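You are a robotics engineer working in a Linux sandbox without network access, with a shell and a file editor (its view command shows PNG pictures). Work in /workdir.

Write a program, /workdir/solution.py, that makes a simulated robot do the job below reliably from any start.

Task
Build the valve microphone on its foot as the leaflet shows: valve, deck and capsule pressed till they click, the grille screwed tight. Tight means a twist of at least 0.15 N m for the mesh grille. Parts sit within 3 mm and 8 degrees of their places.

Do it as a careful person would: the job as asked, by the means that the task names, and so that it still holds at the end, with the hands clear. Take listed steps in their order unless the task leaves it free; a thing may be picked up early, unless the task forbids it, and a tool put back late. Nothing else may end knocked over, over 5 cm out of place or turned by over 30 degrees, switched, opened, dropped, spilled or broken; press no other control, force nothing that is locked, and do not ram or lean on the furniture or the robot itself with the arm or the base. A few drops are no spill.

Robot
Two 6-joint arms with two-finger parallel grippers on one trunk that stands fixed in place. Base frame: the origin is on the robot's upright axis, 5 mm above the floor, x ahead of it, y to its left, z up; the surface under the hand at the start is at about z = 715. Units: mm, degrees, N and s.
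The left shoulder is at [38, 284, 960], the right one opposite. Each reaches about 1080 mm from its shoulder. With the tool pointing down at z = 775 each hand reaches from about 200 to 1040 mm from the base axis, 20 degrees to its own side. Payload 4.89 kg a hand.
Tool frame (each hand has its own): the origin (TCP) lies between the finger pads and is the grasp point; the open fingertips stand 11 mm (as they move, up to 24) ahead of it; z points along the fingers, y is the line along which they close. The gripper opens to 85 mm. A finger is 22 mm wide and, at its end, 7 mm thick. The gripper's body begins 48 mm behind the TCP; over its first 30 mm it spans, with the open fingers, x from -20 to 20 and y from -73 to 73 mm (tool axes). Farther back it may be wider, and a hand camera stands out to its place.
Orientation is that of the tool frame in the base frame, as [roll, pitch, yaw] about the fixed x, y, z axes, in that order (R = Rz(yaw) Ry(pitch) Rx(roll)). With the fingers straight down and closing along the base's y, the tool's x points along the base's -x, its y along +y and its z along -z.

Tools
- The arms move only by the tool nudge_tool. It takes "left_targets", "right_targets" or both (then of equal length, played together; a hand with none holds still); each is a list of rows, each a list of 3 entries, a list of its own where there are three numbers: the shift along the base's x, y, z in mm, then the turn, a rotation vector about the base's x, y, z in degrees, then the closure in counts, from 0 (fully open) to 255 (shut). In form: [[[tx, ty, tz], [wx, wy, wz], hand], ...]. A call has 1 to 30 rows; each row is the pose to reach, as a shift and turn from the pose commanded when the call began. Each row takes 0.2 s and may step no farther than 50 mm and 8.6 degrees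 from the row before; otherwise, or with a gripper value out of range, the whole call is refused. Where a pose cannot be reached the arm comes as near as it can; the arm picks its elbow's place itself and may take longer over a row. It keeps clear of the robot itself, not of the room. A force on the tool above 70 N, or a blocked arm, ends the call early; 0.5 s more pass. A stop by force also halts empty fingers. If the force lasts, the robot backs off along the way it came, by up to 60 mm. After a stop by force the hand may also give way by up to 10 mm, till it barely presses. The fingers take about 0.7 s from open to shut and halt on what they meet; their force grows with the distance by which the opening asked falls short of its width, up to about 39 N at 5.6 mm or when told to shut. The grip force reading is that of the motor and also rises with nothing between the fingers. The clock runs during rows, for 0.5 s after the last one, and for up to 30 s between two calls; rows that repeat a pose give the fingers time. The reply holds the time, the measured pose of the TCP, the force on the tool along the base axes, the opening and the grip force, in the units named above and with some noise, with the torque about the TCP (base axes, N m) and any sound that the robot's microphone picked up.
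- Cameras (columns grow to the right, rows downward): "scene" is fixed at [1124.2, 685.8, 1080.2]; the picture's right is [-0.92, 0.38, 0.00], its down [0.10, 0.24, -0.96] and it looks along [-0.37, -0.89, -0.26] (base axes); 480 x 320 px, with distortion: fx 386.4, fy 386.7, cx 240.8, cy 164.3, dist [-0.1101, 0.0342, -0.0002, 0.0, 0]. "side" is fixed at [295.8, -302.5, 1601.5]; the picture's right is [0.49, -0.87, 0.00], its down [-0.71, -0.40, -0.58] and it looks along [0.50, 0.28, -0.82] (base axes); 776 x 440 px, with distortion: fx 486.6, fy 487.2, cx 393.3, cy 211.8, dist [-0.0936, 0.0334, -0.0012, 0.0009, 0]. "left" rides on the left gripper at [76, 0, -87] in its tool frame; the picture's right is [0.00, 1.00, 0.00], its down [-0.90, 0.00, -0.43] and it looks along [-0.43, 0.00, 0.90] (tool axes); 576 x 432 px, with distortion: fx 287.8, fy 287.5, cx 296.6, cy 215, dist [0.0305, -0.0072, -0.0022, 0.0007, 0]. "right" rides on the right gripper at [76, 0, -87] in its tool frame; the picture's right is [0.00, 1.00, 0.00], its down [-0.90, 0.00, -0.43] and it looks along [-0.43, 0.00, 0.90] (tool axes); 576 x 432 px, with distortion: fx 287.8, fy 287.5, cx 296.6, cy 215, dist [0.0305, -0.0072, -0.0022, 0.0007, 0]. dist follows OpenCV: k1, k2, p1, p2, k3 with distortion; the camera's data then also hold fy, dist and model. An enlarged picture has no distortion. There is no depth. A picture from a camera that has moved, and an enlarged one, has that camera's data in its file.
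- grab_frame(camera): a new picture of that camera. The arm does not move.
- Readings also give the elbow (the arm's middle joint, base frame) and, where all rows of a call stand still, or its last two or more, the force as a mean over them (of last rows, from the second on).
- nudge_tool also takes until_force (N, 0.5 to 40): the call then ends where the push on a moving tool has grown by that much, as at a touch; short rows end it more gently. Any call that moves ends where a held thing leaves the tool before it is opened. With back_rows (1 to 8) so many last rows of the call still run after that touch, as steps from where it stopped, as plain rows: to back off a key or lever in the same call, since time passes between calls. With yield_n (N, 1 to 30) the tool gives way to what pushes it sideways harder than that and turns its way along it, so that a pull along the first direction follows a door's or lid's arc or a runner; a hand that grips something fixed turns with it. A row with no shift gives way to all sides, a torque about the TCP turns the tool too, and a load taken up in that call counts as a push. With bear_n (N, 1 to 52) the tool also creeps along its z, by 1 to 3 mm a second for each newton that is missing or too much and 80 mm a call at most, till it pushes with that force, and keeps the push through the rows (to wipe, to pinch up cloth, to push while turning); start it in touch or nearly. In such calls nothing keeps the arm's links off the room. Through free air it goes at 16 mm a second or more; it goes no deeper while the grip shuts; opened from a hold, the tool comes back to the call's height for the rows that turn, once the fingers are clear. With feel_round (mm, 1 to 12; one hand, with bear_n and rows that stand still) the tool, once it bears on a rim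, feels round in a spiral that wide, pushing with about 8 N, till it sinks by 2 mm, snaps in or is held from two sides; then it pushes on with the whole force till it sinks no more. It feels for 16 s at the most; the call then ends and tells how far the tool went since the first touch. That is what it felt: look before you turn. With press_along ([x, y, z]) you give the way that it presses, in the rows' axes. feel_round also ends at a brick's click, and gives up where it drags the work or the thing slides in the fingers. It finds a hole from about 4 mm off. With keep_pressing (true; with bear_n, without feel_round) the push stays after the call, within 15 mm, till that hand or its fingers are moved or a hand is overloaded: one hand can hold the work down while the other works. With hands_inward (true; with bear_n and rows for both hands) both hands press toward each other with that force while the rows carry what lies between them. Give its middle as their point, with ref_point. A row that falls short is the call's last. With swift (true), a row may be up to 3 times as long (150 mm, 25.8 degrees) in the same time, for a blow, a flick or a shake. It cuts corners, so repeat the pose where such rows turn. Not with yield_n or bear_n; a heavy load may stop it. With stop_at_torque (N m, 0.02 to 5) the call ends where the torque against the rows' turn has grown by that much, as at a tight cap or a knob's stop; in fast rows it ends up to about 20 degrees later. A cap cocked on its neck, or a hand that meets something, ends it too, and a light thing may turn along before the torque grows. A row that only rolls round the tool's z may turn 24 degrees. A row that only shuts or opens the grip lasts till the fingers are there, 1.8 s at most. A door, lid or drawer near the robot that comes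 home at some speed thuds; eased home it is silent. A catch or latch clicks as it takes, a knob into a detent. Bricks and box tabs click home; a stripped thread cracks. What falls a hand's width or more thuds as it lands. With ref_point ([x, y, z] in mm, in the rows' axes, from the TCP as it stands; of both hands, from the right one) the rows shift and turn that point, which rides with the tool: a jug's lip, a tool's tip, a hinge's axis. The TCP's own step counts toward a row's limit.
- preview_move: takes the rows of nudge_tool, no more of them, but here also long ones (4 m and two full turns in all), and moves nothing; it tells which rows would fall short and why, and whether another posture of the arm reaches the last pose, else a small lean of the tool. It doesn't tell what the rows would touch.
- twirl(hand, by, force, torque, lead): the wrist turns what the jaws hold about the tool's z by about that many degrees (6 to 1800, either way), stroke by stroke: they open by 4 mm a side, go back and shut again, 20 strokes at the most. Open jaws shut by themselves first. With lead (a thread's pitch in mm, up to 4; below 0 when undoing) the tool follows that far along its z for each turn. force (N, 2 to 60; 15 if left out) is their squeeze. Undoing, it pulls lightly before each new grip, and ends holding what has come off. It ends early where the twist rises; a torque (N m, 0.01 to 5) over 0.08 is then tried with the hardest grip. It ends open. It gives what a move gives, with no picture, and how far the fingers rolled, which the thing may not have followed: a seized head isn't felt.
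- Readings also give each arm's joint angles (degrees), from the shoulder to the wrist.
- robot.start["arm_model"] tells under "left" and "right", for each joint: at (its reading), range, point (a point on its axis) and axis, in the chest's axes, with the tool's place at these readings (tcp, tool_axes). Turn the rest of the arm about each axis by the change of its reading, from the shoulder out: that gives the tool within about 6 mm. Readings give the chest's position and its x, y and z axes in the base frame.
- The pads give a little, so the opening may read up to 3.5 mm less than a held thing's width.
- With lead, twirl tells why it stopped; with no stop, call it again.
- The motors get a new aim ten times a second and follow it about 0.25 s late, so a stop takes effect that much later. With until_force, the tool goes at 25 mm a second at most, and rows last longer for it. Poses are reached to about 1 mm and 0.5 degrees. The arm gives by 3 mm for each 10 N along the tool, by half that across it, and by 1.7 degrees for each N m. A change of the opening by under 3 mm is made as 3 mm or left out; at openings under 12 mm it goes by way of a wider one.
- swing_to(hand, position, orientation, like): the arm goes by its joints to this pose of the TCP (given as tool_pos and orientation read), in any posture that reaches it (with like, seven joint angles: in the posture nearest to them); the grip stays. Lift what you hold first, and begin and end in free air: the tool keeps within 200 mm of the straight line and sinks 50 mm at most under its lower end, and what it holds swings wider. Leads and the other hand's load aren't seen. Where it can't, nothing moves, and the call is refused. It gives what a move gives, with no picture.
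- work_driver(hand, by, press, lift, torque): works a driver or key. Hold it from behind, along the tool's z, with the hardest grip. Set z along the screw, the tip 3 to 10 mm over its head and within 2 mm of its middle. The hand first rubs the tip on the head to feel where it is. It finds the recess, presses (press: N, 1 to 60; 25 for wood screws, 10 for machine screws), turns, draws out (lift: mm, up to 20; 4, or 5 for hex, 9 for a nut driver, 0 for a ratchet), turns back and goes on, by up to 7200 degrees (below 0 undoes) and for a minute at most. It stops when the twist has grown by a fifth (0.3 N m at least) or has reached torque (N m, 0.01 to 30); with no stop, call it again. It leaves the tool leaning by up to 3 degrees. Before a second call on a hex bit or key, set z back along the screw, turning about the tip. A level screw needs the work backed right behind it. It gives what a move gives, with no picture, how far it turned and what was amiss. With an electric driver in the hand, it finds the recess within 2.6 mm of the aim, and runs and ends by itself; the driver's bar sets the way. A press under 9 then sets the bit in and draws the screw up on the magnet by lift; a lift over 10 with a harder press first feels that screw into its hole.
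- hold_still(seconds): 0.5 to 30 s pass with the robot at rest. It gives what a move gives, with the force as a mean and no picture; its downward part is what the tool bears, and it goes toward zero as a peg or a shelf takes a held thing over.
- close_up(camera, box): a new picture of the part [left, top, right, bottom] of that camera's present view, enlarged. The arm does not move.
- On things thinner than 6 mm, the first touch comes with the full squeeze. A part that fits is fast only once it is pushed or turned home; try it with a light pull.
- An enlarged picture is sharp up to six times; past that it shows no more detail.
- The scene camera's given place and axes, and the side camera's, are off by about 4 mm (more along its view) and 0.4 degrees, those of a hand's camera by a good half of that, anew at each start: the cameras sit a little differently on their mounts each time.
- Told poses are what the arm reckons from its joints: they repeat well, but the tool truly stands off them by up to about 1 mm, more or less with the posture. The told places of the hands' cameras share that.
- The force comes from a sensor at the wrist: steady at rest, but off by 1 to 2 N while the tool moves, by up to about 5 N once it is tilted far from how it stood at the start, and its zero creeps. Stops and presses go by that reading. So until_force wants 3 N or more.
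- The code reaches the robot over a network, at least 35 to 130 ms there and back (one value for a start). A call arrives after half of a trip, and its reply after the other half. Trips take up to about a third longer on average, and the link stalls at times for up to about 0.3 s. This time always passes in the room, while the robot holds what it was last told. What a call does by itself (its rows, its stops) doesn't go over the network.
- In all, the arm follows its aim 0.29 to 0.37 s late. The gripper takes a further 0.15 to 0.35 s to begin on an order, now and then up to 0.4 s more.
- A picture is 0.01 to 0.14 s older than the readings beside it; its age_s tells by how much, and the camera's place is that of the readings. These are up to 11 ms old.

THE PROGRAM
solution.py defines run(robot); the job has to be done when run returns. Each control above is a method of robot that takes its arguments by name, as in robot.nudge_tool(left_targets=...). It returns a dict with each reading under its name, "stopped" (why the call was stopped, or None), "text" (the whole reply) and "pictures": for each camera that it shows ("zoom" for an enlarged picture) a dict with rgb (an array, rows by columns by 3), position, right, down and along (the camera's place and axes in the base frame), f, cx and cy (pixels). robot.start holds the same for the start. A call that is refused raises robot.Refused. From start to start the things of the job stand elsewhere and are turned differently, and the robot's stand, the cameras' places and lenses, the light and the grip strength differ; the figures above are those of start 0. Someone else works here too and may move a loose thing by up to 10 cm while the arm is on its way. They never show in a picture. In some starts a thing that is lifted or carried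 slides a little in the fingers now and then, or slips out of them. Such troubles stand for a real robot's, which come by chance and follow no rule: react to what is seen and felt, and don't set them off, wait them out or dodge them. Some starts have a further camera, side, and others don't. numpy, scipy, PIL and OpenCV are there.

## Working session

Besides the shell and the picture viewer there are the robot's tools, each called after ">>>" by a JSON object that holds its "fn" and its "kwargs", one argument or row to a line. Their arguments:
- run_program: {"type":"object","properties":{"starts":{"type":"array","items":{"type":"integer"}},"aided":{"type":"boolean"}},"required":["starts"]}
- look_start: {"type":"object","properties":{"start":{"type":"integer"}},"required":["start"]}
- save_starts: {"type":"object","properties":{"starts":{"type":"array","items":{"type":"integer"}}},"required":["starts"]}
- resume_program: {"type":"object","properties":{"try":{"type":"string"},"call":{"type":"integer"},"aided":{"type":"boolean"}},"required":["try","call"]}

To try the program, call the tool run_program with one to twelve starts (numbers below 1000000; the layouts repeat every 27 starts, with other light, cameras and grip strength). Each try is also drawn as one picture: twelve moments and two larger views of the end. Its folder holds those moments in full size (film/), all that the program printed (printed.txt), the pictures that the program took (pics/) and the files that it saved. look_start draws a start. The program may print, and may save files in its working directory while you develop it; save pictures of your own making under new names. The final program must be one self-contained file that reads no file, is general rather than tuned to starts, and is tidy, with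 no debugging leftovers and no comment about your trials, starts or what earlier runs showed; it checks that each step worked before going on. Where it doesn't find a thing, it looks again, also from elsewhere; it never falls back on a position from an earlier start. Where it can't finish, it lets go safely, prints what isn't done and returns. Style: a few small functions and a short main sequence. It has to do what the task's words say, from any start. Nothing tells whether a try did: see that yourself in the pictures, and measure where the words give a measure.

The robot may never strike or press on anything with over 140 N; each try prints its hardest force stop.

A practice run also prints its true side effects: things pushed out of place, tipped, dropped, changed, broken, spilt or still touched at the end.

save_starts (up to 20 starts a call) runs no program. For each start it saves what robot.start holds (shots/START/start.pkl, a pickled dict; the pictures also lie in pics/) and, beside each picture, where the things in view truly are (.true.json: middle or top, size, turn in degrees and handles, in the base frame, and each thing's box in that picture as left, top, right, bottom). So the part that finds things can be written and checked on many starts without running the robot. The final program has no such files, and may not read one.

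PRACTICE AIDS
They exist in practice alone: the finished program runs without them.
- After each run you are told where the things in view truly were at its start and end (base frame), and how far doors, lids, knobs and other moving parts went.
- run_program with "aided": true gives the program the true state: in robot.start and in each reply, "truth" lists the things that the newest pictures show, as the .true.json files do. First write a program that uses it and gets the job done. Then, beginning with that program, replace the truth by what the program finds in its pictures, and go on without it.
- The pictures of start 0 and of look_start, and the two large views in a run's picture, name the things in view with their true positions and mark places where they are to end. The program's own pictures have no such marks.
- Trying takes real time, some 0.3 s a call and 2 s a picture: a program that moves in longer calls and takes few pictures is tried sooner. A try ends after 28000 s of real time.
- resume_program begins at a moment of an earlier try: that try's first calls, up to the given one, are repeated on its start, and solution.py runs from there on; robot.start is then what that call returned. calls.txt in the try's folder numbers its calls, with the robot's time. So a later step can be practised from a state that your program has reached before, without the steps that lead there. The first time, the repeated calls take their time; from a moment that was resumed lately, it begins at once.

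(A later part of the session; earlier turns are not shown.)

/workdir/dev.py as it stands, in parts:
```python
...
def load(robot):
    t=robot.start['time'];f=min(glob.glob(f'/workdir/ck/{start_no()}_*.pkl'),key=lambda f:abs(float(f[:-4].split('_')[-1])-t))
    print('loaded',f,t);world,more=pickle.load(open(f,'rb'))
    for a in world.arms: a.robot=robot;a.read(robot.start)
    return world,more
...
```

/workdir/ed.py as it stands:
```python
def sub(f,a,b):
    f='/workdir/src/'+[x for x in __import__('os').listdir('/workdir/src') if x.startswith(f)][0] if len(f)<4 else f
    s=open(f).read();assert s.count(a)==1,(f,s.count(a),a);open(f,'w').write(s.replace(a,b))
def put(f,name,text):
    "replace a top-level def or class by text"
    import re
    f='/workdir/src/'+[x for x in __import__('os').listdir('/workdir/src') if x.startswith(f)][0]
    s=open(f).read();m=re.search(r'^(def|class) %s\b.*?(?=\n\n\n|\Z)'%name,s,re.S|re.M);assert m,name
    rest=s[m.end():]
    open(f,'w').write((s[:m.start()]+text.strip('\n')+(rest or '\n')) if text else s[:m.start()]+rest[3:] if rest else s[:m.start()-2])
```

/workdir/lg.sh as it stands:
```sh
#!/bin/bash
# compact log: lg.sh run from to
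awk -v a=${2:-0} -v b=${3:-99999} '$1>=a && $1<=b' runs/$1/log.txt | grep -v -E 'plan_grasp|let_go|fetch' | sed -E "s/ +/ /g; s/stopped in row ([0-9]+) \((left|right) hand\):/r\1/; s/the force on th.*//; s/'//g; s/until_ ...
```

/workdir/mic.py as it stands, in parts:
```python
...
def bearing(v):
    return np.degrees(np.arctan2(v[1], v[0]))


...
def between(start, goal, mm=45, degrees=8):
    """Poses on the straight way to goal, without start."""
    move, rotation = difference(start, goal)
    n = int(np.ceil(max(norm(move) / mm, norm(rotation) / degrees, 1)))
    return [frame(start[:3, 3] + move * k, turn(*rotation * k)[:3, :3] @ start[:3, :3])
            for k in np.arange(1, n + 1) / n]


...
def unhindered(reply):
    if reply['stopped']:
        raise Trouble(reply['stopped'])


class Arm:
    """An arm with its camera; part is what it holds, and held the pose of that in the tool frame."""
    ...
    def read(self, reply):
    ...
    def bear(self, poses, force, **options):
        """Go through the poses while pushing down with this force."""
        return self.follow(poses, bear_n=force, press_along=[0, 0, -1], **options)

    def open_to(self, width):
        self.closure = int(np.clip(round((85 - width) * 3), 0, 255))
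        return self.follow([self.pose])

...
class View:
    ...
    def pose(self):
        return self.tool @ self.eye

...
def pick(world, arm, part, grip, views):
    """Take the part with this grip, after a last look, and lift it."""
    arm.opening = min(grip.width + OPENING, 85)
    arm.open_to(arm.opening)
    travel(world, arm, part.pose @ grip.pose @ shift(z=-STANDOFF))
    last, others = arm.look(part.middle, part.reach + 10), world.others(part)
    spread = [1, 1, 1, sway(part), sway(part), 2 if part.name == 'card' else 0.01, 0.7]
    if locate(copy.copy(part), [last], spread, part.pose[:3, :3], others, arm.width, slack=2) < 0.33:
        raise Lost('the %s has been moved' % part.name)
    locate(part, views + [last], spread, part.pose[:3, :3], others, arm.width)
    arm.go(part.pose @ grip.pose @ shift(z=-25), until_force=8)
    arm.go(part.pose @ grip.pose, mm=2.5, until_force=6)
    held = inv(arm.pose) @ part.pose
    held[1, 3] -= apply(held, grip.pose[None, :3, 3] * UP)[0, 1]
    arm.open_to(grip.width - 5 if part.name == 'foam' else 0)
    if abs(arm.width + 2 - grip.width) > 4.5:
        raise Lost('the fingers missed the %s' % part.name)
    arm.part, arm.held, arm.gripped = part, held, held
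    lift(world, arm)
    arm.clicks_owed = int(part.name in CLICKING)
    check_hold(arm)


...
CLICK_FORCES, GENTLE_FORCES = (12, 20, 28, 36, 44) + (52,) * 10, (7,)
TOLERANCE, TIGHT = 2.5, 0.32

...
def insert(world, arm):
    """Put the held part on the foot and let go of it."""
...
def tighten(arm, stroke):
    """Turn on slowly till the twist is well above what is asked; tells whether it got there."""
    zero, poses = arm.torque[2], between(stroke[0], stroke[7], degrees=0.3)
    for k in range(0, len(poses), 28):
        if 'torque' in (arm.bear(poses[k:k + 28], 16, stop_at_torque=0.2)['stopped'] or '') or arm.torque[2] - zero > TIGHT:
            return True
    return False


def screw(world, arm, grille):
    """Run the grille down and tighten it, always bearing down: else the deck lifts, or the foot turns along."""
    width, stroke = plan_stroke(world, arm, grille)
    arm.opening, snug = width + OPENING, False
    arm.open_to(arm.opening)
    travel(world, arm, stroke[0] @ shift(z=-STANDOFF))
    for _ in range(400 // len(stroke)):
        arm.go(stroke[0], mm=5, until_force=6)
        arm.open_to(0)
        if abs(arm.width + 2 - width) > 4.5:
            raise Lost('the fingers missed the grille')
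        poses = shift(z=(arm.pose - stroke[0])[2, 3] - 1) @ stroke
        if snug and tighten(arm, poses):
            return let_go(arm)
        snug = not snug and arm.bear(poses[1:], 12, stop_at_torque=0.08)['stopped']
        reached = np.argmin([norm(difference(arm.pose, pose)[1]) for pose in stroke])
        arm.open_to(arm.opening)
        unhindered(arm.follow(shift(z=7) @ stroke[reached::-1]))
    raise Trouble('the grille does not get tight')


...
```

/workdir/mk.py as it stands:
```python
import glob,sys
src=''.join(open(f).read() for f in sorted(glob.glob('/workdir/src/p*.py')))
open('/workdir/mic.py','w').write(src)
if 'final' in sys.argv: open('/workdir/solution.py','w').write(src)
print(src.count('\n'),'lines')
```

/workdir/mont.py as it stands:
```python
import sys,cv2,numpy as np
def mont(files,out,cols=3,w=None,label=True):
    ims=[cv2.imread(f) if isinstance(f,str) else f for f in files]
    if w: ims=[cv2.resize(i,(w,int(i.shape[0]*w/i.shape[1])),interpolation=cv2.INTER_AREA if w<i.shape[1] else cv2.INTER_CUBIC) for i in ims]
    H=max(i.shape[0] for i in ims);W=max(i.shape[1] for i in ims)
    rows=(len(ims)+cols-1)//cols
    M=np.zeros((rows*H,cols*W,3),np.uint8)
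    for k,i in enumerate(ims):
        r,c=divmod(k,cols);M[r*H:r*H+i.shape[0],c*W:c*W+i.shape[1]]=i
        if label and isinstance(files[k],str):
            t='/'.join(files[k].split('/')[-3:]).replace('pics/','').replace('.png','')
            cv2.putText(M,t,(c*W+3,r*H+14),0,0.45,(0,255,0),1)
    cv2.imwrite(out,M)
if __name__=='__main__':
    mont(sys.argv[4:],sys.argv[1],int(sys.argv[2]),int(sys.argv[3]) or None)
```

```bash
cd /workdir; cp src/*.py bak/c8/; for s in 0 1 4 6 9 11; do echo "== $s"; awk '/screw/{p=1} /CHECKPOINT foam/{p=0} p' runs/048_start$s/log.txt | sed -E "s/ +/ /g; s/stopped in row ([0-9]+) \((left|right) hand\):/r\1/; s/'//g; s/stop_at_torque/sat/; s/; the comm.*//" | grep -v -E 'let_go|check_seat (left|right)' | cut -c1-170; done
```

```text
== 0
 407 673.5 screw right grille
 413 695.1 > r {bear_n: 12, sat: 0.08} [814.0, -59.4, 913.7] F [0.8, 0.7, 10.5] M [-0.33, 0.35, 0.06] w 50.3 
 418 716.4 > r {bear_n: 12, sat: 0.08} [814.4, -59.6, 914.2] F [-0.3, 0.3, 11.8] M [-0.11, 0.17, 0.04] w 51.1 
 423 737.0 > r {bear_n: 12, sat: 0.08} [814.7, -59.9, 914.3] F [0.1, 0.5, 11.7] M [-0.29, 0.38, 0.04] w 51.5 
 428 758.2 > r {bear_n: 12, sat: 0.08} [814.8, -60.3, 914.0] F [1.6, -1.2, 11.5] M [-0.11, 0.12, 0.04] w 50.7 
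 433 772.6 > r {bear_n: 12, sat: 0.08} [814.3, -59.5, 914.5] F [1.6, 1.0, 1.3] M [-0.06, 0.16, -0.11] w 50.7 r12 the torque grew by the amount asked
 438 787.0 > r {bear_n: 16, sat: 0.2} [814.3, -59.7, 914.4] F [0.3, -1.1, 15.9] M [-0.23, 0.07, 0.22] w 51.5 
 439 793.7 > r {bear_n: 16, sat: 0.2} [814.3, -59.5, 914.3] F [0.4, -1.3, 15.7] M [-0.18, 0.07, 0.27] w 51.5 
 440 798.5 > r {bear_n: 16, sat: 0.2} [814.5, -59.4, 913.8] F [0.2, 1.3, 1.6] M [-0.1, 0.03, 0.06] w 51.5 r18 the torque grew by the amount asked
 443 801.2 fit#171 check_seat grille 1 0.70 [ 0.08 0.31 -0.01] [ 0.04 -0.11 -0. ] sw 0.34
== 1
 445 701.5 screw left grille
 450 719.4 > l {bear_n: 12, sat: 0.08} [827.4, 92.1, 912.1] F [-1.8, 1.6, 12.6] M [-0.11, 0.18, 0.03] w 46.5 
 455 738.6 > l {bear_n: 12, sat: 0.08} [827.8, 92.0, 910.9] F [-2.9, -1.0, 12.9] M [0.02, 0.18, 0.02] w 46.8 
 460 757.6 > heard: pop l {bear_n: 12, sat: 0.08} [827.3, 92.5, 911.8] F [0.6, -0.1, 12.3] M [-0.11, 0.2, 0.01] w 45.9 
 461 759.3 > heard: snap l {} [827.3, 92.5, 911.8] F [0.0, 0.4, 0.2] M [-0.06, 0.02, 0.01] w 58.0 
 465 775.1 > l {bear_n: 12, sat: 0.08} [827.6, 91.9, 911.6] F [-2.2, -0.8, 11.7] M [-0.04, 0.17, 0.02] w 45.9 
 470 789.8 > l {bear_n: 12, sat: 0.08} [827.6, 92.9, 912.2] F [-0.1, 0.6, 1.5] M [-0.09, 0.07, -0.08] w 46.5 r9 the torque grew by the amount asked
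 475 801.1 > l {bear_n: 16, sat: 0.2} [827.6, 92.2, 912.1] F [0.4, 0.6, 0.6] M [-0.04, 0.08, 0.02] w 46.5 r11 the torque grew by the amount asked
 478 803.9 fit#180 check_seat grille 1 0.80 [0.06 0.23 0.39] [-0.11 0.02 -0. ] sw 0.10
== 4
 644 1226.0 screw right grille
 650 1245.6 > r {bear_n: 12, sat: 0.08} [805.9, -311.4, 915.1] F [-1.8, 1.1, 12.7] M [-0.08, 0.24, 0.0] w 49.2 
 655 1258.9 > r {bear_n: 12, sat: 0.08} [806.6, -311.0, 914.1] F [-2.3, 0.6, 13.3] M [-0.05, 0.18, -0.02] w 48.8 
 660 1272.3 > r {bear_n: 12, sat: 0.08} [806.7, -311.1, 914.7] F [-2.4, -0.1, 12.4] M [-0.07, 0.2, 0.0] w 48.0 
 665 1286.1 > r {bear_n: 12, sat: 0.08} [806.8, -311.1, 914.9] F [1.6, 1.3, 12.4] M [-0.03, 0.24, 0.0] w 48.5 
 670 1300.8 > r {bear_n: 12, sat: 0.08} [806.4, -311.3, 914.8] F [1.8, 0.9, 12.0] M [-0.03, 0.19, 0.0] w 49.2 
 675 1314.3 > r {bear_n: 12, sat: 0.08} [806.6, -311.1, 913.8] F [1.7, 1.5, 12.7] M [0.01, 0.09, 0.0] w 49.2 
 680 1327.6 > r {bear_n: 12, sat: 0.08} [806.3, -311.2, 914.9] F [2.2, 1.4, 12.7] M [-0.1, 0.29, -0.01] w 48.8 
 685 1339.5 > r {bear_n: 12, sat: 0.08} [806.2, -311.2, 914.3] F [-0.2, 0.4, 1.5] M [-0.08, 0.06, -0.15] w 48.0 r11 the torque grew by the amount asked
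 690 1355.1 > r {bear_n: 16, sat: 0.2} [805.7, -310.9, 914.7] F [-0.2, 1.1, 2.4] M [-0.16, 0.02, -0.01] w 49.2 r24 the torque grew by the amount asked
 693 1357.9 fit#248 check_seat grille 1 0.77 [ 0.8 -0.26 1.71] [-0.47 -0.35 -0. ] sw 0.24
== 6
 512 905.2 screw left grille
 517 917.6 > l {bear_n: 12, sat: 0.08} [803.2, -86.2, 915.1] F [-2.2, 0.4, 11.4] M [-0.06, 0.05, 0.02] w 46.0 
 522 931.2 > l {bear_n: 12, sat: 0.08} [803.5, -86.3, 915.1] F [-2.7, 0.4, 13.6] M [-0.04, 0.07, 0.03] w 45.2 
 527 943.7 > heard: pop l {bear_n: 12, sat: 0.08} [803.6, -85.3, 915.3] F [-0.8, -0.8, 11.7] M [0.06, 0.12, 0.01] w 45.2 
 528 945.3 > heard: snap l {} [803.6, -85.2, 915.3] F [-0.2, -0.8, 0.1] M [0.11, -0.02, 0.0] w 58.0 
 532 955.7 > l {bear_n: 12, sat: 0.08} [803.4, -85.7, 915.0] F [-1.4, -0.4, 11.3] M [0.07, 0.01, 0.03] w 46.0 
 537 968.2 > l {bear_n: 12, sat: 0.08} [803.1, -85.9, 916.2] F [-0.9, -0.3, 12.5] M [0.16, 0.15, 0.01] w 45.2 
 542 980.5 > l {bear_n: 12, sat: 0.08} [803.6, -85.7, 914.7] F [-1.3, -0.7, 11.8] M [0.19, 0.05, 0.02] w 45.2 
 547 993.0 > l {bear_n: 12, sat: 0.08} [803.9, -85.9, 915.6] F [-2.9, 1.0, 11.3] M [-0.14, 0.02, 0.04] w 46.0 
 552 1006.0 > l {bear_n: 12, sat: 0.08} [803.7, -86.0, 915.5] F [-2.1, 0.1, 14.2] M [-0.04, 0.1, 0.03] w 45.6 
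 557 1018.3 > l {bear_n: 12, sat: 0.08} [804.0, -85.4, 916.2] F [-1.2, -1.5, 12.0] M [0.2, 0.02, 0.03] w 45.2 
 562 1028.3 > l {bear_n: 12, sat: 0.08} [802.7, -86.5, 915.7] F [-0.8, -0.9, 0.1] M [0.01, -0.04, -0.07] w 46.0 r5 the torque grew by the amount asked
 567 1042.8 > l {bear_n: 16, sat: 0.2} [803.3, -86.6, 915.8] F [-1.2, -1.7, 15.2] M [0.16, -0.13, 0.1] w 46.0 
 568 1044.9 > l {bear_n: 16, sat: 0.2} [803.2, -86.6, 915.9] F [0.1, -0.7, 0.9] M [0.08, -0.07, 0.06] w 46.0 r8 the torque grew by the amount asked
 571 1047.6 fit#217 check_seat grille 1 0.73 [ 0.77 0.17 -0.78] [ 0.01 0.11 -0. ] sw 0.13
== 9
 405 694.3 screw right grille
 410 711.6 > r {bear_n: 12, sat: 0.08} [735.7, -130.7, 888.3] F [-2.8, -2.0, 11.4] M [0.15, 0.0, 0.03] w 44.4 
 415 730.3 > r {bear_n: 12, sat: 0.08} [736.0, -130.9, 888.0] F [-2.5, -0.7, 11.1] M [-0.18, 0.09, 0.04] w 43.9 
 420 748.6 > heard: pop r {bear_n: 12, sat: 0.08} [736.2, -130.9, 887.8] F [-1.4, -2.7, 12.6] M [0.12, -0.11, 0.02] w 43.6 
 421 750.4 > heard: snap r {} [736.2, -130.9, 887.9] F [-1.0, -1.0, 1.1] M [0.14, -0.15, 0.01] w 55.9 
 425 767.9 > r {bear_n: 12, sat: 0.08} [736.2, -131.2, 887.6] F [0.5, -2.4, 10.3] M [0.13, 0.07, 0.02] w 43.9 
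 430 782.5 > r {bear_n: 12, sat: 0.08} [736.1, -130.7, 888.6] F [-1.1, -0.4, 2.7] M [0.0, -0.12, -0.11] w 44.4 r8 the torque grew by the amount asked
 435 799.2 > r {bear_n: 16, sat: 0.2} [736.4, -130.8, 887.7] F [-3.1, -2.4, 16.4] M [0.04, 0.06, 0.14] w 43.6 
 436 806.7 > r {bear_n: 16, sat: 0.2} [736.3, -131.1, 886.9] F [-0.1, -0.1, 15.9] M [-0.06, -0.11, 0.18] w 43.6 
 437 813.4 > r {bear_n: 16, sat: 0.2} [736.3, -131.0, 886.9] F [-1.0, -0.7, 1.3] M [0.04, -0.2, 0.05] w 43.6 r22 the torque grew by the amount asked
 440 816.4 fit#171 check_seat grille 1 0.76 [0.59 0.27 1.02] [ 0.09 0.01 -0. ] sw 0.12
== 11
 455 844.9 screw left grille
 460 858.9 > l {bear_n: 12, sat: 0.08} [760.2, -122.6, 925.1] F [-2.6, -1.5, 12.6] M [0.01, 0.12, 0.01] w 50.0 
 465 873.1 > l {bear_n: 12, sat: 0.08} [760.3, -122.5, 924.6] F [-1.9, -1.2, 10.6] M [-0.24, 0.23, 0.02] w 50.0 
 470 887.0 > l {bear_n: 12, sat: 0.08} [760.2, -122.5, 925.4] F [-2.4, 1.1, 12.5] M [-0.09, 0.06, 0.01] w 50.0 
 475 901.8 > l {bear_n: 12, sat: 0.08} [760.5, -122.7, 925.4] F [-4.6, 0.7, 11.7] M [-0.19, -0.1, 0.01] w 50.0 
 480 915.8 > l {bear_n: 12, sat: 0.08} [760.8, -122.2, 925.4] F [-2.2, 1.0, 11.6] M [-0.14, -0.03, 0.02] w 49.6 
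 485 930.0 > l {bear_n: 12, sat: 0.08} [760.2, -122.9, 924.7] F [3.2, -3.3, 12.2] M [-0.12, 0.34, 0.01] w 49.6 
 490 944.4 > l {bear_n: 12, sat: 0.08} [760.2, -122.8, 924.8] F [-1.0, -0.5, 12.2] M [0.07, 0.11, 0.01] w 49.3 
 495 959.2 > l {bear_n: 12, sat: 0.08} [760.3, -122.4, 926.0] F [2.0, -3.0, 11.8] M [0.3, 0.32, 0.0] w 49.0 
 500 971.8 > l {bear_n: 12, sat: 0.08} [759.7, -122.6, 925.9] F [-0.1, 0.1, 0.7] M [-0.12, 0.05, -0.15] w 49.0 r7 the torque grew by the amount asked
 505 983.9 > l {bear_n: 16, sat: 0.2} [760.1, -123.1, 925.6] F [1.0, -0.9, 0.4] M [0.07, -0.09, 0.04] w 50.0 r18 the torque grew by the amount asked
 508 986.9 fit#202 check_seat grille 1 0.73 [ 0.21 -0.07 -0.07] [-0.19 0.03 0. ] sw 0.12
```

```bash
cd /workdir && cat > ex5.py <<'E'
from dev import *
def run(robot):
    robot.start['pictures']=pickle.load(open('/workdir/shots/1/start.pkl','rb'))['pictures']
    arm=Arm(robot,'left');arm.closure=255
    def rows(*rr,**k):
        r=arm.read(robot.nudge_tool(left_targets=[[[0,0,z],[0,0,a],arm.closure] for z,a in rr],**k));return ' '.join(re.findall('heard:.*',r['text']))
    b0=bearing(arm.pose[:3,0]);ang=lambda:(b0-bearing(arm.pose[:3,0])+180)%360-180
    rows((-3,0),(-6,0),(-9,0),(-9,0))
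    def sweep(d,n,lim):
        out=[]
        for k in range(n):
            h=rows((0,d/2),(0,d),(0,d));out.append('%.1f:%.2f%s'%(ang(),arm.torque[2],h))
            if abs(arm.torque[2])>lim: break
        print(d,arm.force[2],*out)
    sweep(1.5,8,9);sweep(-1.5,30,.5);sweep(1,10,9)
E
cat > solution.py <<'E'
import sys;sys.path.insert(0,'/workdir')
from ex5 import run
E
grep -n '!!' runs/048_start*/log.txt; W=150 ./lg.sh 048_start4 170 235
```

```text
runs/048_start1/log.txt:138: 272  411.2    !! Lost the fingers missed the capsule
runs/048_start4/log.txt:106: 240  466.7   !! Trouble the card does not go into its place
runs/048_start4/log.txt:185: 328  614.4    !! Lost the deck slipped out of the fingers
runs/048_start4/log.txt:250: 424  839.1   !! Trouble the deck does not go into its place
runs/048_start4/log.txt:438: 705 1385.0    !! Lost the fingers missed the foam
runs/048_start4/log.txt:453: 746 1436.2    !! Lost the foam slipped out of the fingers
runs/048_start6/log.txt:284: 476  846.5   !! Trouble the grille does not go into its place
runs/048_start9/log.txt:272: 449  837.9    !! Lost the foam has been moved
 170 265.8 fit#31 check_seat can 1 0.83 [-1.37 0.02 0.76] [0.31 -0.11 0.] sw -1.39
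 170 265.8 check_seat right can 2.50
 171 265.8 fit#32 check_seat can 1 0.79 [-0.57 0.12 0.01] [-0.12 0. -0.] sw -1.59
 176 281.2 fit#34 check_seat can 3 0.69 [1.83 -0.6 -1.11] [-0.41 0.5 0.] sw -0.28
 177 282.5 CHECKPOINT card real 377
 177 282.5 ===== card
 177 282.5 examine right card
 184 301.7 fit#36 examine card 2 0.77 [0.34 -0.52 0.93] [0.49 1.38 0.] sw 0.04
 184 301.7 fit#38 examine card 2 0.42 [3.84 -1.19 11.11] [4.05 5.46 -0.] sw 3.24
 184 301.7 fit#40 examine card 2 0.78 [0.01 0. -0.01] [0. 0. 0.] sw 0.01
 184 301.7 fit#42 keyed card 2 0.80 [0.01 0.01 0.] [0. 0. -0.41] sw 0.01
 184 301.7 pick right card grip(tilt 0 cost 5)
 187 309.9 fit#43 pick card 1 0.81 [0.25 -0.06 -0.16] [0. -0. -0.46] sw -0.02
 187 309.9 fit#45 pick card 3 0.78 [0.12 -0.01 -0.27] [0. 0. -0.19] sw 0.12
 192 318.4 fit#46 check_hold card 1 0.78 [0.2 0.08 0.2] [-0.01 -0.41 -0.53] sw 0.12
 192 318.4 fit#47 check_hold card 1 0.78 [0.18 0.08 0.22] [-0.03 -0.43 -0.55] sw 0.09
 192 318.4 insert right
 192 318.4 lower right
 195 322.4 fit#48 check_hold card 1 0.82 [0.18 0.05 0.23] [-0.04 -0.45 -0.93] sw 0.20
 195 322.4 fit#49 check_hold card 1 0.82 [0.12 0.04 0.33] [-0.15 -0.47 -0.99] sw 0.11
 196 322.4 fit#50 check_foot foot 1 0.74 [-0.67 -0.13 0.01] [0. 0. -0.13] sw 0.09
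 198 323.9 fit#51 check_hold card 1 0.82 [0.18 0.05 0.23] [-0.04 -0.43 -0.83] sw 0.19
 198 323.9 fit#52 check_hold card 1 0.82 [0.12 0.04 0.32] [-0.14 -0.45 -0.87] sw 0.11
 199 323.9 fit#53 check_foot foot 1 0.72 [-0.09 0.03 0.] [0. 0. -0.39] sw 0.10
 201 326.4 > r {uf: 4} [804.7,-309.1,899.9] F [-1.0,0.1,2.6] M [-0.01,-0.09,-0.01] w 23.2 r4 the force on t
 202 327.8 > r {uf: 9} [804.7,-309.0,899.8] F [-1.0,1.1,2.2] M [-0.14,-0.11,0.0] w 23.2 r4 the force on t
 203 329.1 > r {uf: 9} [804.6,-308.9,899.8] F [-0.3,1.0,1.7] M [-0.15,-0.05,-0.02] w 23.2 r4 the force on t
 204 346.4 > r {bear_n: 9,feel_round: 1.5} [804.2,-308.4,899.8] F [-1.5,-1.5,10.8] M [-0.02,-0.02,-0.02] w 23.2 
 205 347.8 > r {uf: 9} [804.3,-308.4,899.8] F [-0.3,0.1,2.4] M [0.02,0.0,-0.01] w 23.2 r4 the force on t
 206 365.1 > r {bear_n: 9,feel_round: 2.5} [804.1,-305.9,899.8] F [-4.4,0.6,9.8] M [-0.02,0.0,-0.01] w 23.2 
 207 366.4 > r {uf: 9} [804.4,-306.1,899.8] F [-0.9,-0.4,3.2] M [0.04,-0.02,0.0] w 23.2 r4 the force on t
 208 368.9 = 0.00
 208 368.9 lower right
 211 371.3 fit#54 check_hold card 1 0.83 [0.21 0.05 0.3] [-0. -0.75 -0.76] sw 0.26
 211 371.3 fit#55 check_hold card 1 0.83 [0.11 0.04 0.46] [-0.01 -0.76 -0.8] sw 0.11
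 212 371.3 fit#56 check_foot foot 1 0.73 [-0.04 0.11 -0.01] [0. 0. 0.27] sw 0.03
 214 372.8 fit#57 check_hold card 1 0.81 [0.22 0.05 0.32] [-0. -0.72 -0.82] sw 0.28
 214 372.8 fit#58 check_hold card 1 0.81 [0.11 0.04 0.49] [-0.03 -0.73 -0.84] sw 0.11
 215 372.8 fit#59 check_foot foot 1 0.72 [0.4 -0.07 0.] [0. 0. -0.08] sw 0.03
 217 375.3 > r {uf: 4} [805.6,-308.3,899.9] F [-0.4,0.5,2.3] M [-0.07,-0.03,0.01] w 23.2 r4 the force on t
 218 376.7 > r {uf: 9} [805.3,-308.2,899.8] F [0.0,0.4,1.5] M [-0.05,0.0,0.0] w 23.2 r4 the force on t
 219 378.0 > r {uf: 9} [805.3,-308.1,899.8] F [-0.6,0.6,2.3] M [-0.07,-0.01,0.0] w 23.2 r4 the force on t
 220 395.3 > r {bear_n: 9,feel_round: 1.5} [804.9,-308.1,899.8] F [-1.1,-1.7,11.0] M [-0.13,-0.02,-0.08] w 23.2 
 221 396.7 > r {uf: 9} [804.9,-308.0,899.8] F [-0.6,0.5,2.5] M [-0.04,-0.02,-0.01] w 23.2 r4 the force on t
 222 414.0 > r {bear_n: 9,feel_round: 2.5} [804.7,-305.6,899.5] F [-4.7,0.2,10.3] M [-0.03,-0.15,-0.03] w 23.2 
 223 415.4 > r {uf: 9} [804.7,-305.6,899.5] F [-1.2,0.4,2.1] M [-0.05,-0.16,-0.02] w 23.2 r4 the force on t
 224 417.9 = 0.00
 224 417.9 lower right
 227 420.4 fit#60 check_hold card 1 0.84 [0.25 0.05 0.39] [-0.01 -1.23 -0.73] sw 0.34
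 227 420.4 fit#61 check_hold card 1 0.84 [0.09 0.04 0.63] [-0.02 -1.25 -0.64] sw 0.12
 228 420.4 fit#62 check_foot foot 1 0.74 [0.04 0.07 0.01] [0. 0. 0.07] sw 0.09
 230 421.8 fit#63 check_hold card 1 0.82 [0.25 0.05 0.38] [-0. -1.21 -0.92] sw 0.33
 230 421.8 fit#64 check_hold card 1 0.82 [0.1 0.04 0.6] [-0.01 -1.23 -0.92] sw 0.12
 231 421.8 fit#65 check_foot foot 1 0.71 [0.07 -0.1 -0.01] [0. 0. -0.06] sw 0.02
 233 424.3 > r {uf: 4} [805.1,-308.6,899.7] F [-0.7,-0.4,2.0] M [0.07,-0.08,-0.01] w 23.2 r3 the force on t
 234 425.7 > r {uf: 9} [805.1,-308.6,899.7] F [-0.3,-0.5,2.3] M [0.09,-0.04,-0.01] w 23.2 r4 the force on t
 235 427.0 > r {uf: 9} [805.0,-308.5,899.7] F [-0.6,-0.3,2.6] M [0.06,-0.02,0.0] w 23.2 r4 the force on t
```

>>> {"fn": "resume_program", "kwargs": {
  "try": "048_start1",
  "call": 475
}}

```text
start 1: the program ran to its end; ended at 852 s after 40 calls; force stops 0; side effects: vm grille is still touched; picture: runs/049_start1/film.png
truly, at the start (base frame, mm): transformer can middle [813.0, 197.0, 737.0], turned -19.0 degrees; round circuit card middle [833.0, -6.0, 745.0], turned 118.0 degrees; trim ring middle [636.0, 220.0, 731.0], turned -92.0 degrees; body tube middle [629.0, 13.0, 779.0], turned -67.0 degrees; foam windscreen middle [574.0, 105.0, 752.0], turned 130.0 degrees; miniature valve middle [933.0, 96.0, 761.0], turned -178.0 degrees; capsule deck middle [958.0, -65.0, 735.0], turned 86.0 degrees; microphone capsule middle [919.0, 235.0, 736.0], turned 61.0 degrees; mesh grille middle [659.0, 107.0, 763.0], turned -98.0 degrees; coiled lead middle [454.0, -313.0, 1136.0], turned -88.0 degrees; yellow duster middle [514.0, -102.0, 744.0], its own corners [[421.0, -106.0, 727.0], [525.0, -87.0, 727.0], [613.0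, -164.0, 727.0], [436.0, -170.0, 727.0]], 30% lying open
truly, at the end (base frame, mm): transformer can middle [828.0, 92.0, 798.0], turned 68.0 degrees; round circuit card middle [828.0, 92.0, 816.0], turned 2.0 degrees; trim ring middle [828.0, 92.0, 786.0], turned -141.0 degrees; body tube middle [828.0, 92.0, 832.0], turned -65.0 degrees; foam windscreen middle [574.0, 105.0, 752.0], turned 130.0 degrees; miniature valve middle [828.0, 92.0, 834.0], turned -151.0 degrees; capsule deck middle [828.0, 92.0, 872.0], turned -178.0 degrees; microphone capsule middle [828.0, 92.0, 883.0], turned 55.0 degrees; mesh grille middle [828.0, 92.0, 898.0], turned -29.0 degrees; microphone foot middle [829.0, 92.0, 804.0], turned -178.0 degrees; microphone job board middle [829.0, 68.0, 732.0], turned -178.0 degrees; coiled lead middle [454.0, -313.0, 1136.0], turned -88.0 degrees; capsule holder middle [938.0, -1.0, 744.0], turned -178.0 degrees; microphone leaflet middle [930.0, -258.0, 859.0], turned -179.0 degrees; yellow duster middle [514.0, -102.0, 744.0], its own corners [[421.0, -106.0, 727.0], [525.0, -87.0, 727.0], [613.0, -164.0, 727.0], [436.0, -170.0, 727.0]], 30% lying open
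1.5 16.3 -1.2:-0.11 -2.8:-0.10 -4.1:-0.09 -5.9:-0.07 -7.5:-0.04 -8.7:-0.02 -10.1:-0.02 -11.8:-0.03
-1.5 15.9 -10.7:0.03 -9.2:0.04 -7.7:0.07 -6.3:0.07 -4.6:0.09 -3.0:0.09 -1.8:0.12 -0.3:0.12 1.2:0.15 2.7:0.15 4.3:0.17 5.5:0.16 7.0:0.18 8.5:0.21 10.3:0.21 11.6:0.23 12.9:0.23 14.5:0.24 16.1:0.24 17.7:0.25 18.4:0.65
1 14.6 18.4:0.07 17.9:-0.17 16.8:-0.06 15.8:-0.10 14.8:-0.09 14.0:-0.15 13.0:-0.23 11.9:-0.24 10.9:-0.23 9.9:-0.22
```

```bash
cd /workdir
python3 - <<'E'
from ed import *
put('p9','tighten','''
def tighten(arm, stroke, zero):
    """Turn on in small steps till the twist at rest is well above what is asked; tells whether it got there."""
    twists = [0, 0]
    for pose in (pose for pair in zip(stroke, stroke[1:8]) for pose in between(*pair, degrees=1.2)):
        unhindered(arm.bear([pose] * 3, 16))
        twists.append(arm.torque[2] - zero)
        if min(twists[-3:]) > 1.5 * TIGHT or twists[-1] > 2.5 * TIGHT:
            return True
    return False
''')
sub('p9',"TOLERANCE, TIGHT = 2.5, 0.32","TOLERANCE, TIGHT = 2.5, 0.15")
sub('p9',"""until_force=6)
        arm.open_to(0)
        if abs(arm.width + 2 - width)""","""until_force=6)
        zero = arm.torque[2]
        arm.open_to(0)
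        if abs(arm.width + 2 - width)""")
sub('p9',"tighten(arm, poses):","tighten(arm, poses, zero):")
E
python3 mk.py; W=150 ./lg.sh 048_start4 240 300 | cut -c1-130; ls runs/048_start4/dbg | sed -n '40,54p' | tr '\n' ' '; python3 mont.py v/a.png 2 700 runs/048_start4/dbg/0{42,43,51,53}*
```

```text
1662 lines
 240 466.7 = 0.00
 240 466.7 !! Trouble the card does not go into its place
 240 466.7 empty_hands
 242 470.0 set_down right
 245 475.6 > r {uf: 3} [666.2,-269.3,761.9] F [0.0,-0.1,1.3] M [0.0,0.01,-0.01] w 23.2 r6 the force on t
 248 479.9 ===== card
 248 479.9 examine right card
 253 487.5 fit#67 examine card 2 0.82 [-0.12 0.5 0.29] [0.11 0.08 0.] sw -0.12
 253 487.5 fit#69 examine card 2 0.56 [3.01 0.21 11.83] [-6.48 4.96 0.] sw 3.60
 253 487.5 fit#71 examine card 2 0.81 [0. -0. 0.01] [0. 0. 0.] sw -0.11
 253 487.5 fit#73 keyed card 2 0.88 [0. 0. -0.01] [0. 0. -1.11] sw -0.11
 253 487.5 pick right card grip(tilt 0 cost 5)
 256 492.9 fit#74 pick card 1 0.90 [-0.03 -0.2 0.05] [0. -0. 0.11] sw -0.08
 256 492.9 fit#76 pick card 3 0.88 [-0.02 -0.07 -0.01] [0. -0. -0.11] sw -0.10
 261 501.6 fit#77 check_hold card 1 0.83 [0.37 0.02 0.25] [-0.07 -0.24 0.66] sw -0.26
 261 501.6 fit#78 check_hold card 1 0.83 [0.44 0.02 0.15] [-0.25 -0.24 0.59] sw -0.16
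 261 501.6 insert right
 261 501.6 lower right
 264 506.6 fit#79 check_hold card 1 0.83 [0.38 0. 0.25] [-0.08 -0.35 0.78] sw -0.27
 264 506.6 fit#80 check_hold card 1 0.84 [0.45 -0.01 0.14] [-0.26 -0.37 0.71] sw -0.16
 265 506.6 fit#81 check_foot foot 1 0.75 [-0. 0.15 0.] [0. 0. 0.27] sw 0.03
 267 508.1 fit#82 check_hold card 1 0.82 [0.38 0.01 0.25] [-0.07 -0.35 0.65] sw -0.27
 267 508.1 fit#83 check_hold card 1 0.82 [0.46 0.01 0.14] [-0.24 -0.36 0.58] sw -0.17
 268 508.1 fit#84 check_foot foot 1 0.73 [0.28 -0.12 0.] [0. 0. -0.32] sw 0.05
 270 510.6 > r {uf: 4} [806.0,-308.6,900.1] F [-0.5,0.1,1.3] M [0.01,-0.04,0.0] w 24.0 r3 the force on t
 271 517.0 > r {uf: 9} [805.6,-308.4,837.3] F [-0.6,0.6,2.4] M [-0.06,-0.02,0.01] w 24.0 r29 the force on 
 271 517.0 = 1.00
 273 519.8 check_seat right card 2.50
 274 519.8 fit#85 check_seat card 1 0.84 [0.26 -0.36 -1.02] [0.48 0.15 0.] sw -0.14
 274 519.8 check_seat right card 2.50
 275 519.8 fit#86 check_seat card 1 0.85 [0.05 0.01 -0.25] [0.04 -0.02 0.] sw -0.10
 276 521.3 CHECKPOINT valve real 754
 276 521.3 ===== valve
 276 521.3 examine right valve
 281 530.3 fit#88 examine valve 2 0.85 [0.08 -0.37 -1.] [-0.29 -0.18 -0.] sw 0.49
 281 530.3 fit#90 examine valve 2 0.62 [0.12 -0.27 7.52] [-0.09 0.71 -0.] sw 0.76
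 281 530.3 fit#92 examine valve 2 0.82 [0. -0. -0.02] [-0. 0. -0.] sw 0.50
 281 530.3 pick right valve grip(tilt 0 cost 6)
 284 536.6 fit#93 pick valve 1 0.84 [0.09 0.18 -0.01] [-0. -0. 0.] sw 0.43
 284 536.6 fit#95 pick valve 3 0.82 [-0.03 0.06 0.17] [-0. -0. 0.] sw 0.33
 289 545.3 fit#96 check_hold valve 1 0.71 [0.4 -0.1 0.1] [-0.37 -0.25 -0.] sw -0.08
 289 545.3 fit#97 check_hold valve 1 0.76 [0.86 -0.05 -0.62] [-0.68 -0.07 -0.] sw 0.19
 289 545.3 insert right
 289 545.3 lower right
 292 549.0 fit#98 check_hold valve 1 0.69 [0.33 -0.07 0.26] [-0.41 -0.5 0.] sw 0.24
 292 549.0 fit#99 check_hold valve 1 0.72 [0.33 -0.07 0.26] [-0.63 -0.54 0.] sw 0.29
 293 549.0 fit#100 check_foot foot 1 0.76 [-0. 0.34 -0.] [-0. 0. 0.49] sw -0.01
 295 552.4 fit#101 check_hold valve 1 0.62 [0.3 -0.07 0.26] [-0.34 -0.44 0.] sw 0.28
 295 552.4 fit#102 check_hold valve 1 0.63 [0.26 -0.06 0.32] [-0.51 -0.47 0.] sw 0.30
 296 552.4 fit#103 check_foot foot 1 0.66 [0.04 -0.21 -0.02] [0. -0. -0.33] sw -0.14
 298 555.2 > r {uf: 4} [805.9,-310.0,863.0] F [-1.6,0.4,2.7] M [0.02,-0.05,0.0] w 18.0 r5 the force on t
 299 557.3 > r {uf: 17} [806.0,-309.8,858.7] F [-0.3,1.2,3.4] M [-0.16,-0.04,0.0] w 18.0 r8 the force on t
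 299 557.3 = 1.00
040_examine_card.jpg 041_keyed_card.jpg 042_keyed_card.jpg 043_pick_card.jpg 044_pick_card.jpg 045_pick_card.jpg 046_check_hold_card.jpg 047_check_hold_card.jpg 048_check_hold_card.jpg 049_check_hold_card.jpg 050_check_foot_foot.jpg 051_check_hold_card.jpg 052_check_hold_card.jpg 053_check_foot_foot.jpg 054_check_hold_card.jpg 
```

View /workdir/v/a.png

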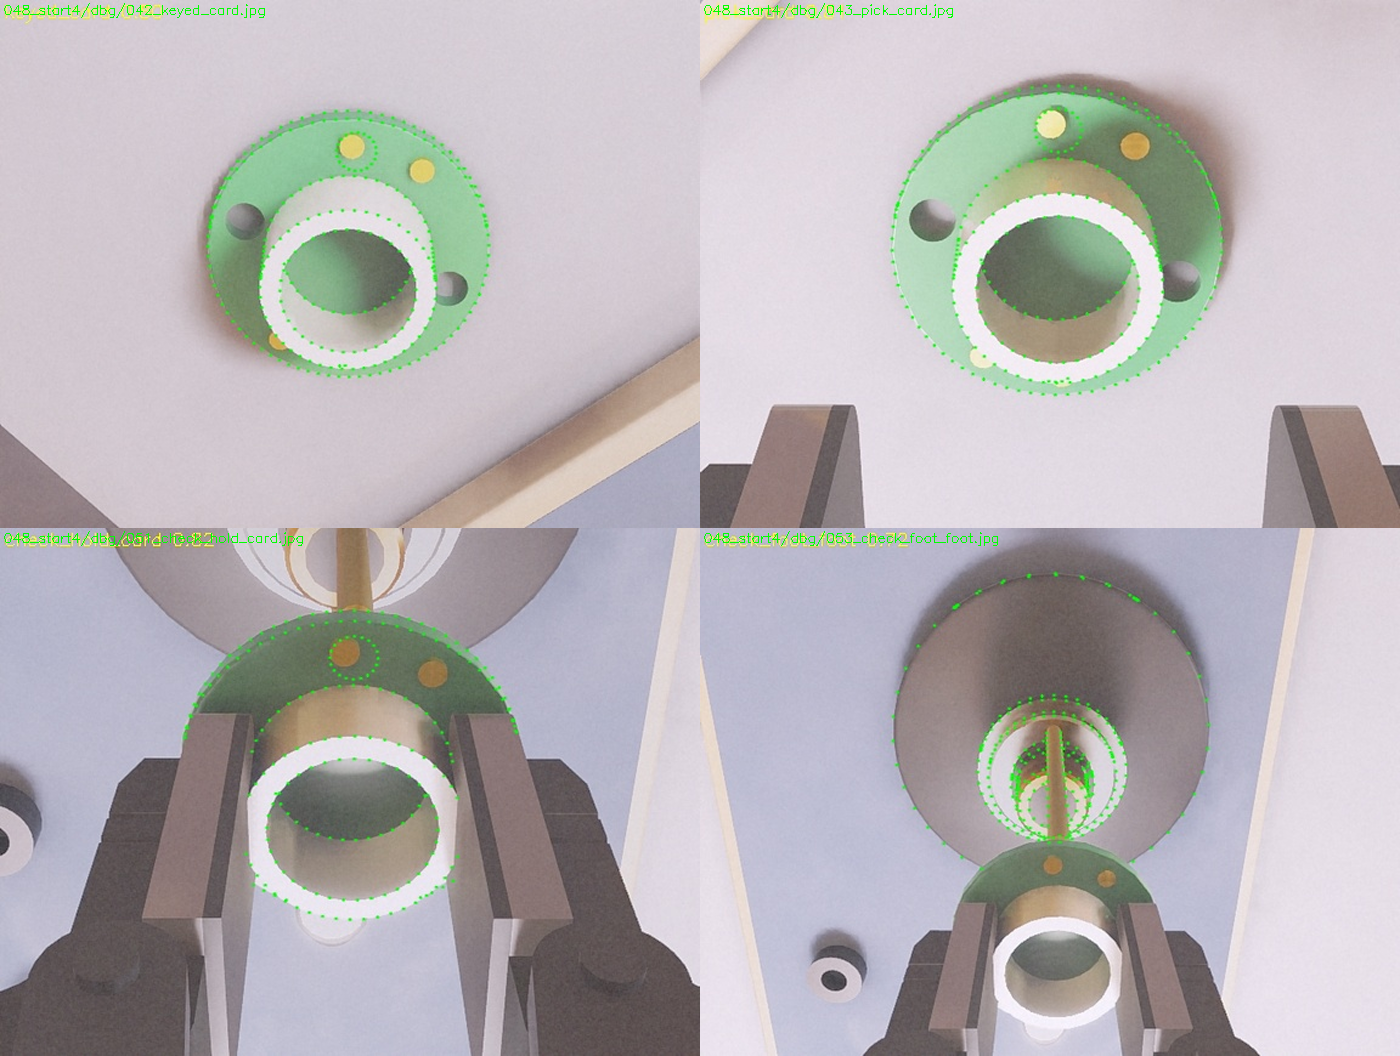

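```bash
cd /workdir && ls runs/048_start4/pics | sed -n '1,4p;200,206p' | tr '\n' ' '; cat $(ls runs/048_start4/pics/*.json | sed -n 100p); sed -n '178,187p' runs/048_start4/calls.txt | tr '\n' ';'; W=150 ./lg.sh 048_start4 316 460 | grep -v -E "^[0-9]+ [0-9.]+ fit#[0-9]+ examine" | cut -c1-120 | head -90
```

```text
000_left.json 000_left.png 000_right.json 000_right.png 222_zoom.png 224_zoom.json 224_zoom.png 225_zoom.json 225_zoom.png 240_zoom.json 240_zoom.png {"position": [730.2, -300.5, 1000.0], "right": [0.0862, 0.9963, -0.0034], "down": [0.9025, -0.0766, 0.4238], "along": [0.4219, -0.0396, -0.9058], "f": 562.8, "cx": 284.5, "cy": 272.0, "age_s": 0.036}178 284.4 s nudge_tool;179 291.3 s nudge_tool;180 293.2 s nudge_tool;181 293.3 s close_up;182 300.0 s nudge_tool;183 301.7 s nudge_tool;184 301.8 s close_up;185 304.0 s nudge_tool;186 309.9 s nudge_tool;187 310.0 s close_up; 321 599.0 fit#107 examine deck 2 0.78 [0.11 -0.49 0.75] [0.51 0.88 -0.] sw 0.07
 321 599.0 fit#109 examine deck 2 0.52 [-0.12 -0.51 -0.84] [-0.65 0.85 -0.] sw -0.15
 321 599.0 fit#111 examine deck 2 0.78 [0.02 -0.01 -0.03] [0. 0. -0.] sw 0.10
 321 599.0 pick right deck grip(tilt 22 cost 12)
 324 605.5 fit#112 pick deck 1 0.77 [-0.17 0.04 -0.37] [0. -0. -0.] sw -0.05
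 324 605.5 fit#114 pick deck 3 0.75 [-0.03 -0.02 -0.22] [0. -0. 0.] sw -0.01
 328 614.4 > r {uf: 6} [1021.9,-263.2,806.1] F [-1.6,0.7,-0.7] M [-0.07,-0.21,-0.09] w 27.5 r9 the held thing left the t
 328 614.4 !! Lost the deck slipped out of the fingers
 328 614.4 empty_hands
 332 619.8 find_parts
 357 638.8 = 1.00
 357 638.8 ===== deck
 357 638.8 examine right deck
 364 659.1 fit#116 examine deck 2 0.79 [-0.21 -0.4 0.74] [-0.83 -1.89 -0.] sw -0.09
 364 659.1 fit#118 examine deck 2 0.52 [0.27 -0.4 -0.84] [0.76 -1.92 -0.] sw -0.32
 364 659.1 fit#120 examine deck 2 0.79 [0. -0.02 -0.03] [0. 0. -0.] sw -0.05
 364 659.1 pick right deck grip(tilt 22 cost 12)
 367 665.6 fit#121 pick deck 1 0.82 [-0.57 0.05 -0.42] [0. -0. 0.] sw -0.15
 367 665.6 fit#123 pick deck 3 0.62 [-0.03 -0.03 -0.13] [0. -0. 0.] sw -0.18
 372 675.0 fit#124 check_hold deck 1 0.81 [0.05 -0.02 0.08] [-0.11 -0.34 -0.] sw -0.21
 372 675.0 fit#125 check_hold deck 1 0.81 [0.08 -0.03 0.06] [-0.18 -0.34 -0.] sw -0.20
 372 675.0 show_underside right
 375 684.3 fit#126 show_underside deck 1 0.61 [1.83 0.04 -0.45] [-0.7 0.6 0.] sw -0.12
 375 684.3 fit#127 keyed deck 1 0.75 [-0.03 0.02 -0.05] [0.19 -0.31 -0.68] sw -0.12
 376 689.2 insert right
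 376 689.2 lower right
 379 694.2 fit#128 check_hold deck 1 0.77 [-0.62 0.03 -0.34] [-0.12 -0.7 -0.] sw 0.70
 379 694.2 fit#129 check_hold deck 1 0.77 [-1.24 0.01 0.09] [-0.2 -0.7 -0.] sw 0.08
 380 694.2 fit#130 check_foot foot 1 0.73 [-0.01 0.19 0.02] [-0. 0. 0.9] sw 0.12
 382 695.7 fit#131 check_hold deck 1 0.76 [-0.62 0.04 -0.33] [-0.11 -0.7 0.] sw 0.70
 382 695.7 fit#132 check_hold deck 1 0.76 [-1.24 0.02 0.1] [-0.19 -0.7 -0.] sw 0.08
 383 695.7 fit#133 check_foot foot 1 0.73 [-0.12 0.11 -0.02] [-0. 0. -0.06] sw 0.02
 385 698.4 > r {uf: 4} [804.1,-308.4,898.4] F [-0.2,0.8,1.3] M [-0.08,-0.03,-0.03] w 40.5 r4 the force on t
 386 699.8 > r {uf: 9} [804.1,-308.4,898.4] F [0.3,0.8,1.5] M [-0.09,0.02,-0.04] w 40.5 r4 the force on t
 387 701.2 > r {uf: 9} [804.1,-308.3,898.4] F [0.0,0.7,0.9] M [-0.08,-0.05,-0.03] w 40.5 r4 the force on t
 388 718.5 > r {bear_n: 9,feel_round: 1.5} [803.9,-308.2,898.2] F [1.8,-0.6,8.9] M [-0.12,-0.08,-0.03] w 40.5 
 389 719.8 > r {uf: 9} [804.1,-308.1,898.2] F [-0.1,1.0,0.7] M [-0.08,-0.19,-0.04] w 40.5 r4 the force on t
 390 737.1 > r {bear_n: 9,feel_round: 2.5} [800.5,-307.6,898.0] F [0.8,-2.7,6.9] M [-0.08,-0.23,-0.05] w 40.5 
 391 738.4 > r {uf: 9} [800.0,-306.6,897.9] F [-1.3,-0.1,1.5] M [0.0,-0.1,-0.02] w 40.5 r4 the force on t
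 392 740.9 = 0.00
 392 740.9 lower right
 395 743.3 fit#134 check_hold deck 1 0.75 [-0.5 0.06 0.11] [-0.22 -0.93 0.] sw 0.88
 395 743.3 fit#135 check_hold deck 1 0.75 [-1.28 0.03 0.66] [-0.39 -0.93 -0.] sw 0.10
 396 743.3 fit#136 check_foot foot 1 0.69 [-0.36 -2.23 -0.03] [0. 0. -3.06] sw -0.15
 398 744.8 fit#137 check_hold deck 1 0.76 [-0.49 0.06 0.11] [-0.19 -0.99 0.] sw 0.84
 398 744.8 fit#138 check_hold deck 1 0.77 [-1.24 0.03 0.64] [-0.37 -0.98 -0.] sw 0.09
 399 744.8 fit#139 check_foot foot 1 0.67 [0.19 0.02 0.02] [0. 0. -0.4] sw -0.05
 401 747.4 > r {uf: 4} [804.3,-310.9,898.3] F [-1.6,0.7,0.4] M [-0.09,-0.21,-0.04] w 40.5 r4 the force on t
 402 748.8 > r {uf: 9} [804.1,-310.9,898.2] F [-1.7,-0.2,0.4] M [0.04,-0.22,-0.01] w 40.5 r4 the force on t
 403 750.2 > r {uf: 9} [803.8,-310.8,898.1] F [-1.8,0.0,0.0] M [0.0,-0.24,-0.01] w 40.5 r4 the force on t
 404 767.5 > r {bear_n: 9,feel_round: 1.5} [803.4,-310.0,898.0] F [-0.4,-2.0,7.5] M [-0.07,-0.09,-0.05] w 40.5 
 405 768.9 > r {uf: 9} [803.3,-310.1,898.0] F [-0.8,0.8,1.5] M [-0.12,-0.07,-0.08] w 40.5 r4 the force on t
 406 786.2 > r {bear_n: 9,feel_round: 2.5} [803.1,-313.5,897.4] F [2.7,1.9,6.5] M [-0.03,-0.22,-0.03] w 40.5 
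 407 787.5 > r {uf: 9} [802.9,-313.2,897.6] F [3.1,1.5,1.1] M [-0.06,-0.05,-0.09] w 40.5 r4 the force on t
 408 790.0 = 0.00
 408 790.0 lower right
 411 792.4 fit#140 check_hold deck 1 0.75 [-0.4 0.06 0.43] [-0.16 -0.84 0.] sw 0.98
 411 792.4 fit#141 check_hold deck 1 0.75 [-1.28 0.03 1.06] [-0.31 -0.83 -0.] sw 0.10
 412 792.4 fit#142 check_foot foot 1 0.76 [0.01 -0.33 0.03] [0. 0. 0.55] sw 0.12
 414 793.8 fit#143 check_hold deck 1 0.75 [-0.41 0.05 0.44] [-0.2 -0.81 0.] sw 1.01
 414 793.8 fit#144 check_hold deck 1 0.76 [-1.31 0.02 1.08] [-0.38 -0.81 0.] sw 0.11
 415 793.8 fit#145 check_foot foot 1 0.74 [-0.32 -0.26 -0.] [0. -0. -0.12] sw 0.11
 417 796.4 > r {uf: 4} [803.3,-311.3,897.8] F [-1.3,0.6,1.4] M [-0.08,-0.1,-0.04] w 40.5 r4 the force on t
 418 797.8 > r {uf: 9} [803.2,-311.3,897.8] F [-0.8,0.6,1.7] M [-0.08,-0.07,-0.04] w 40.5 r4 the force on t
 419 799.2 > r {uf: 9} [802.9,-311.2,897.6] F [-1.0,0.8,1.4] M [-0.09,-0.09,-0.04] w 40.5 r4 the force on t
 420 816.5 > r {bear_n: 9,feel_round: 1.5} [802.4,-310.7,897.6] F [0.6,-3.0,7.5] M [-0.16,-0.12,-0.09] w 40.5 
 421 817.9 > r {uf: 9} [801.9,-310.1,897.7] F [-0.8,0.0,1.9] M [-0.05,0.01,-0.05] w 40.5 r4 the force on t
 422 835.2 > r {bear_n: 9,feel_round: 2.5} [801.7,-307.6,897.0] F [-6.2,1.2,10.9] M [0.01,0.08,-0.03] w 40.5 
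 423 836.6 > r {uf: 9} [802.2,-307.7,897.0] F [-0.8,-0.3,1.3] M [0.03,-0.11,0.0] w 40.5 r4 the force on t
 424 839.1 = 0.00
 424 839.1 !! Trouble the deck does not go into its place
 424 839.1 empty_hands
 426 842.4 set_down right
 429 848.5 > r {uf: 3} [744.1,-171.7,748.0] F [-0.2,0.1,1.2] M [-0.01,0.0,0.0] w 40.5 r7 the force on t
 432 852.7 seek_foot right
 446 886.3 fit#147 seek_foot foot 3 0.72 [-1.46 0.02 -0.05] [-0. 0. -0.03] sw 0.10
 446 886.3 fit#149 seek_foot foot 3 0.73 [-0.04 0.01 -0.05] [-0. 0. -0.09] sw 0.10
 446 886.3 find_parts
```

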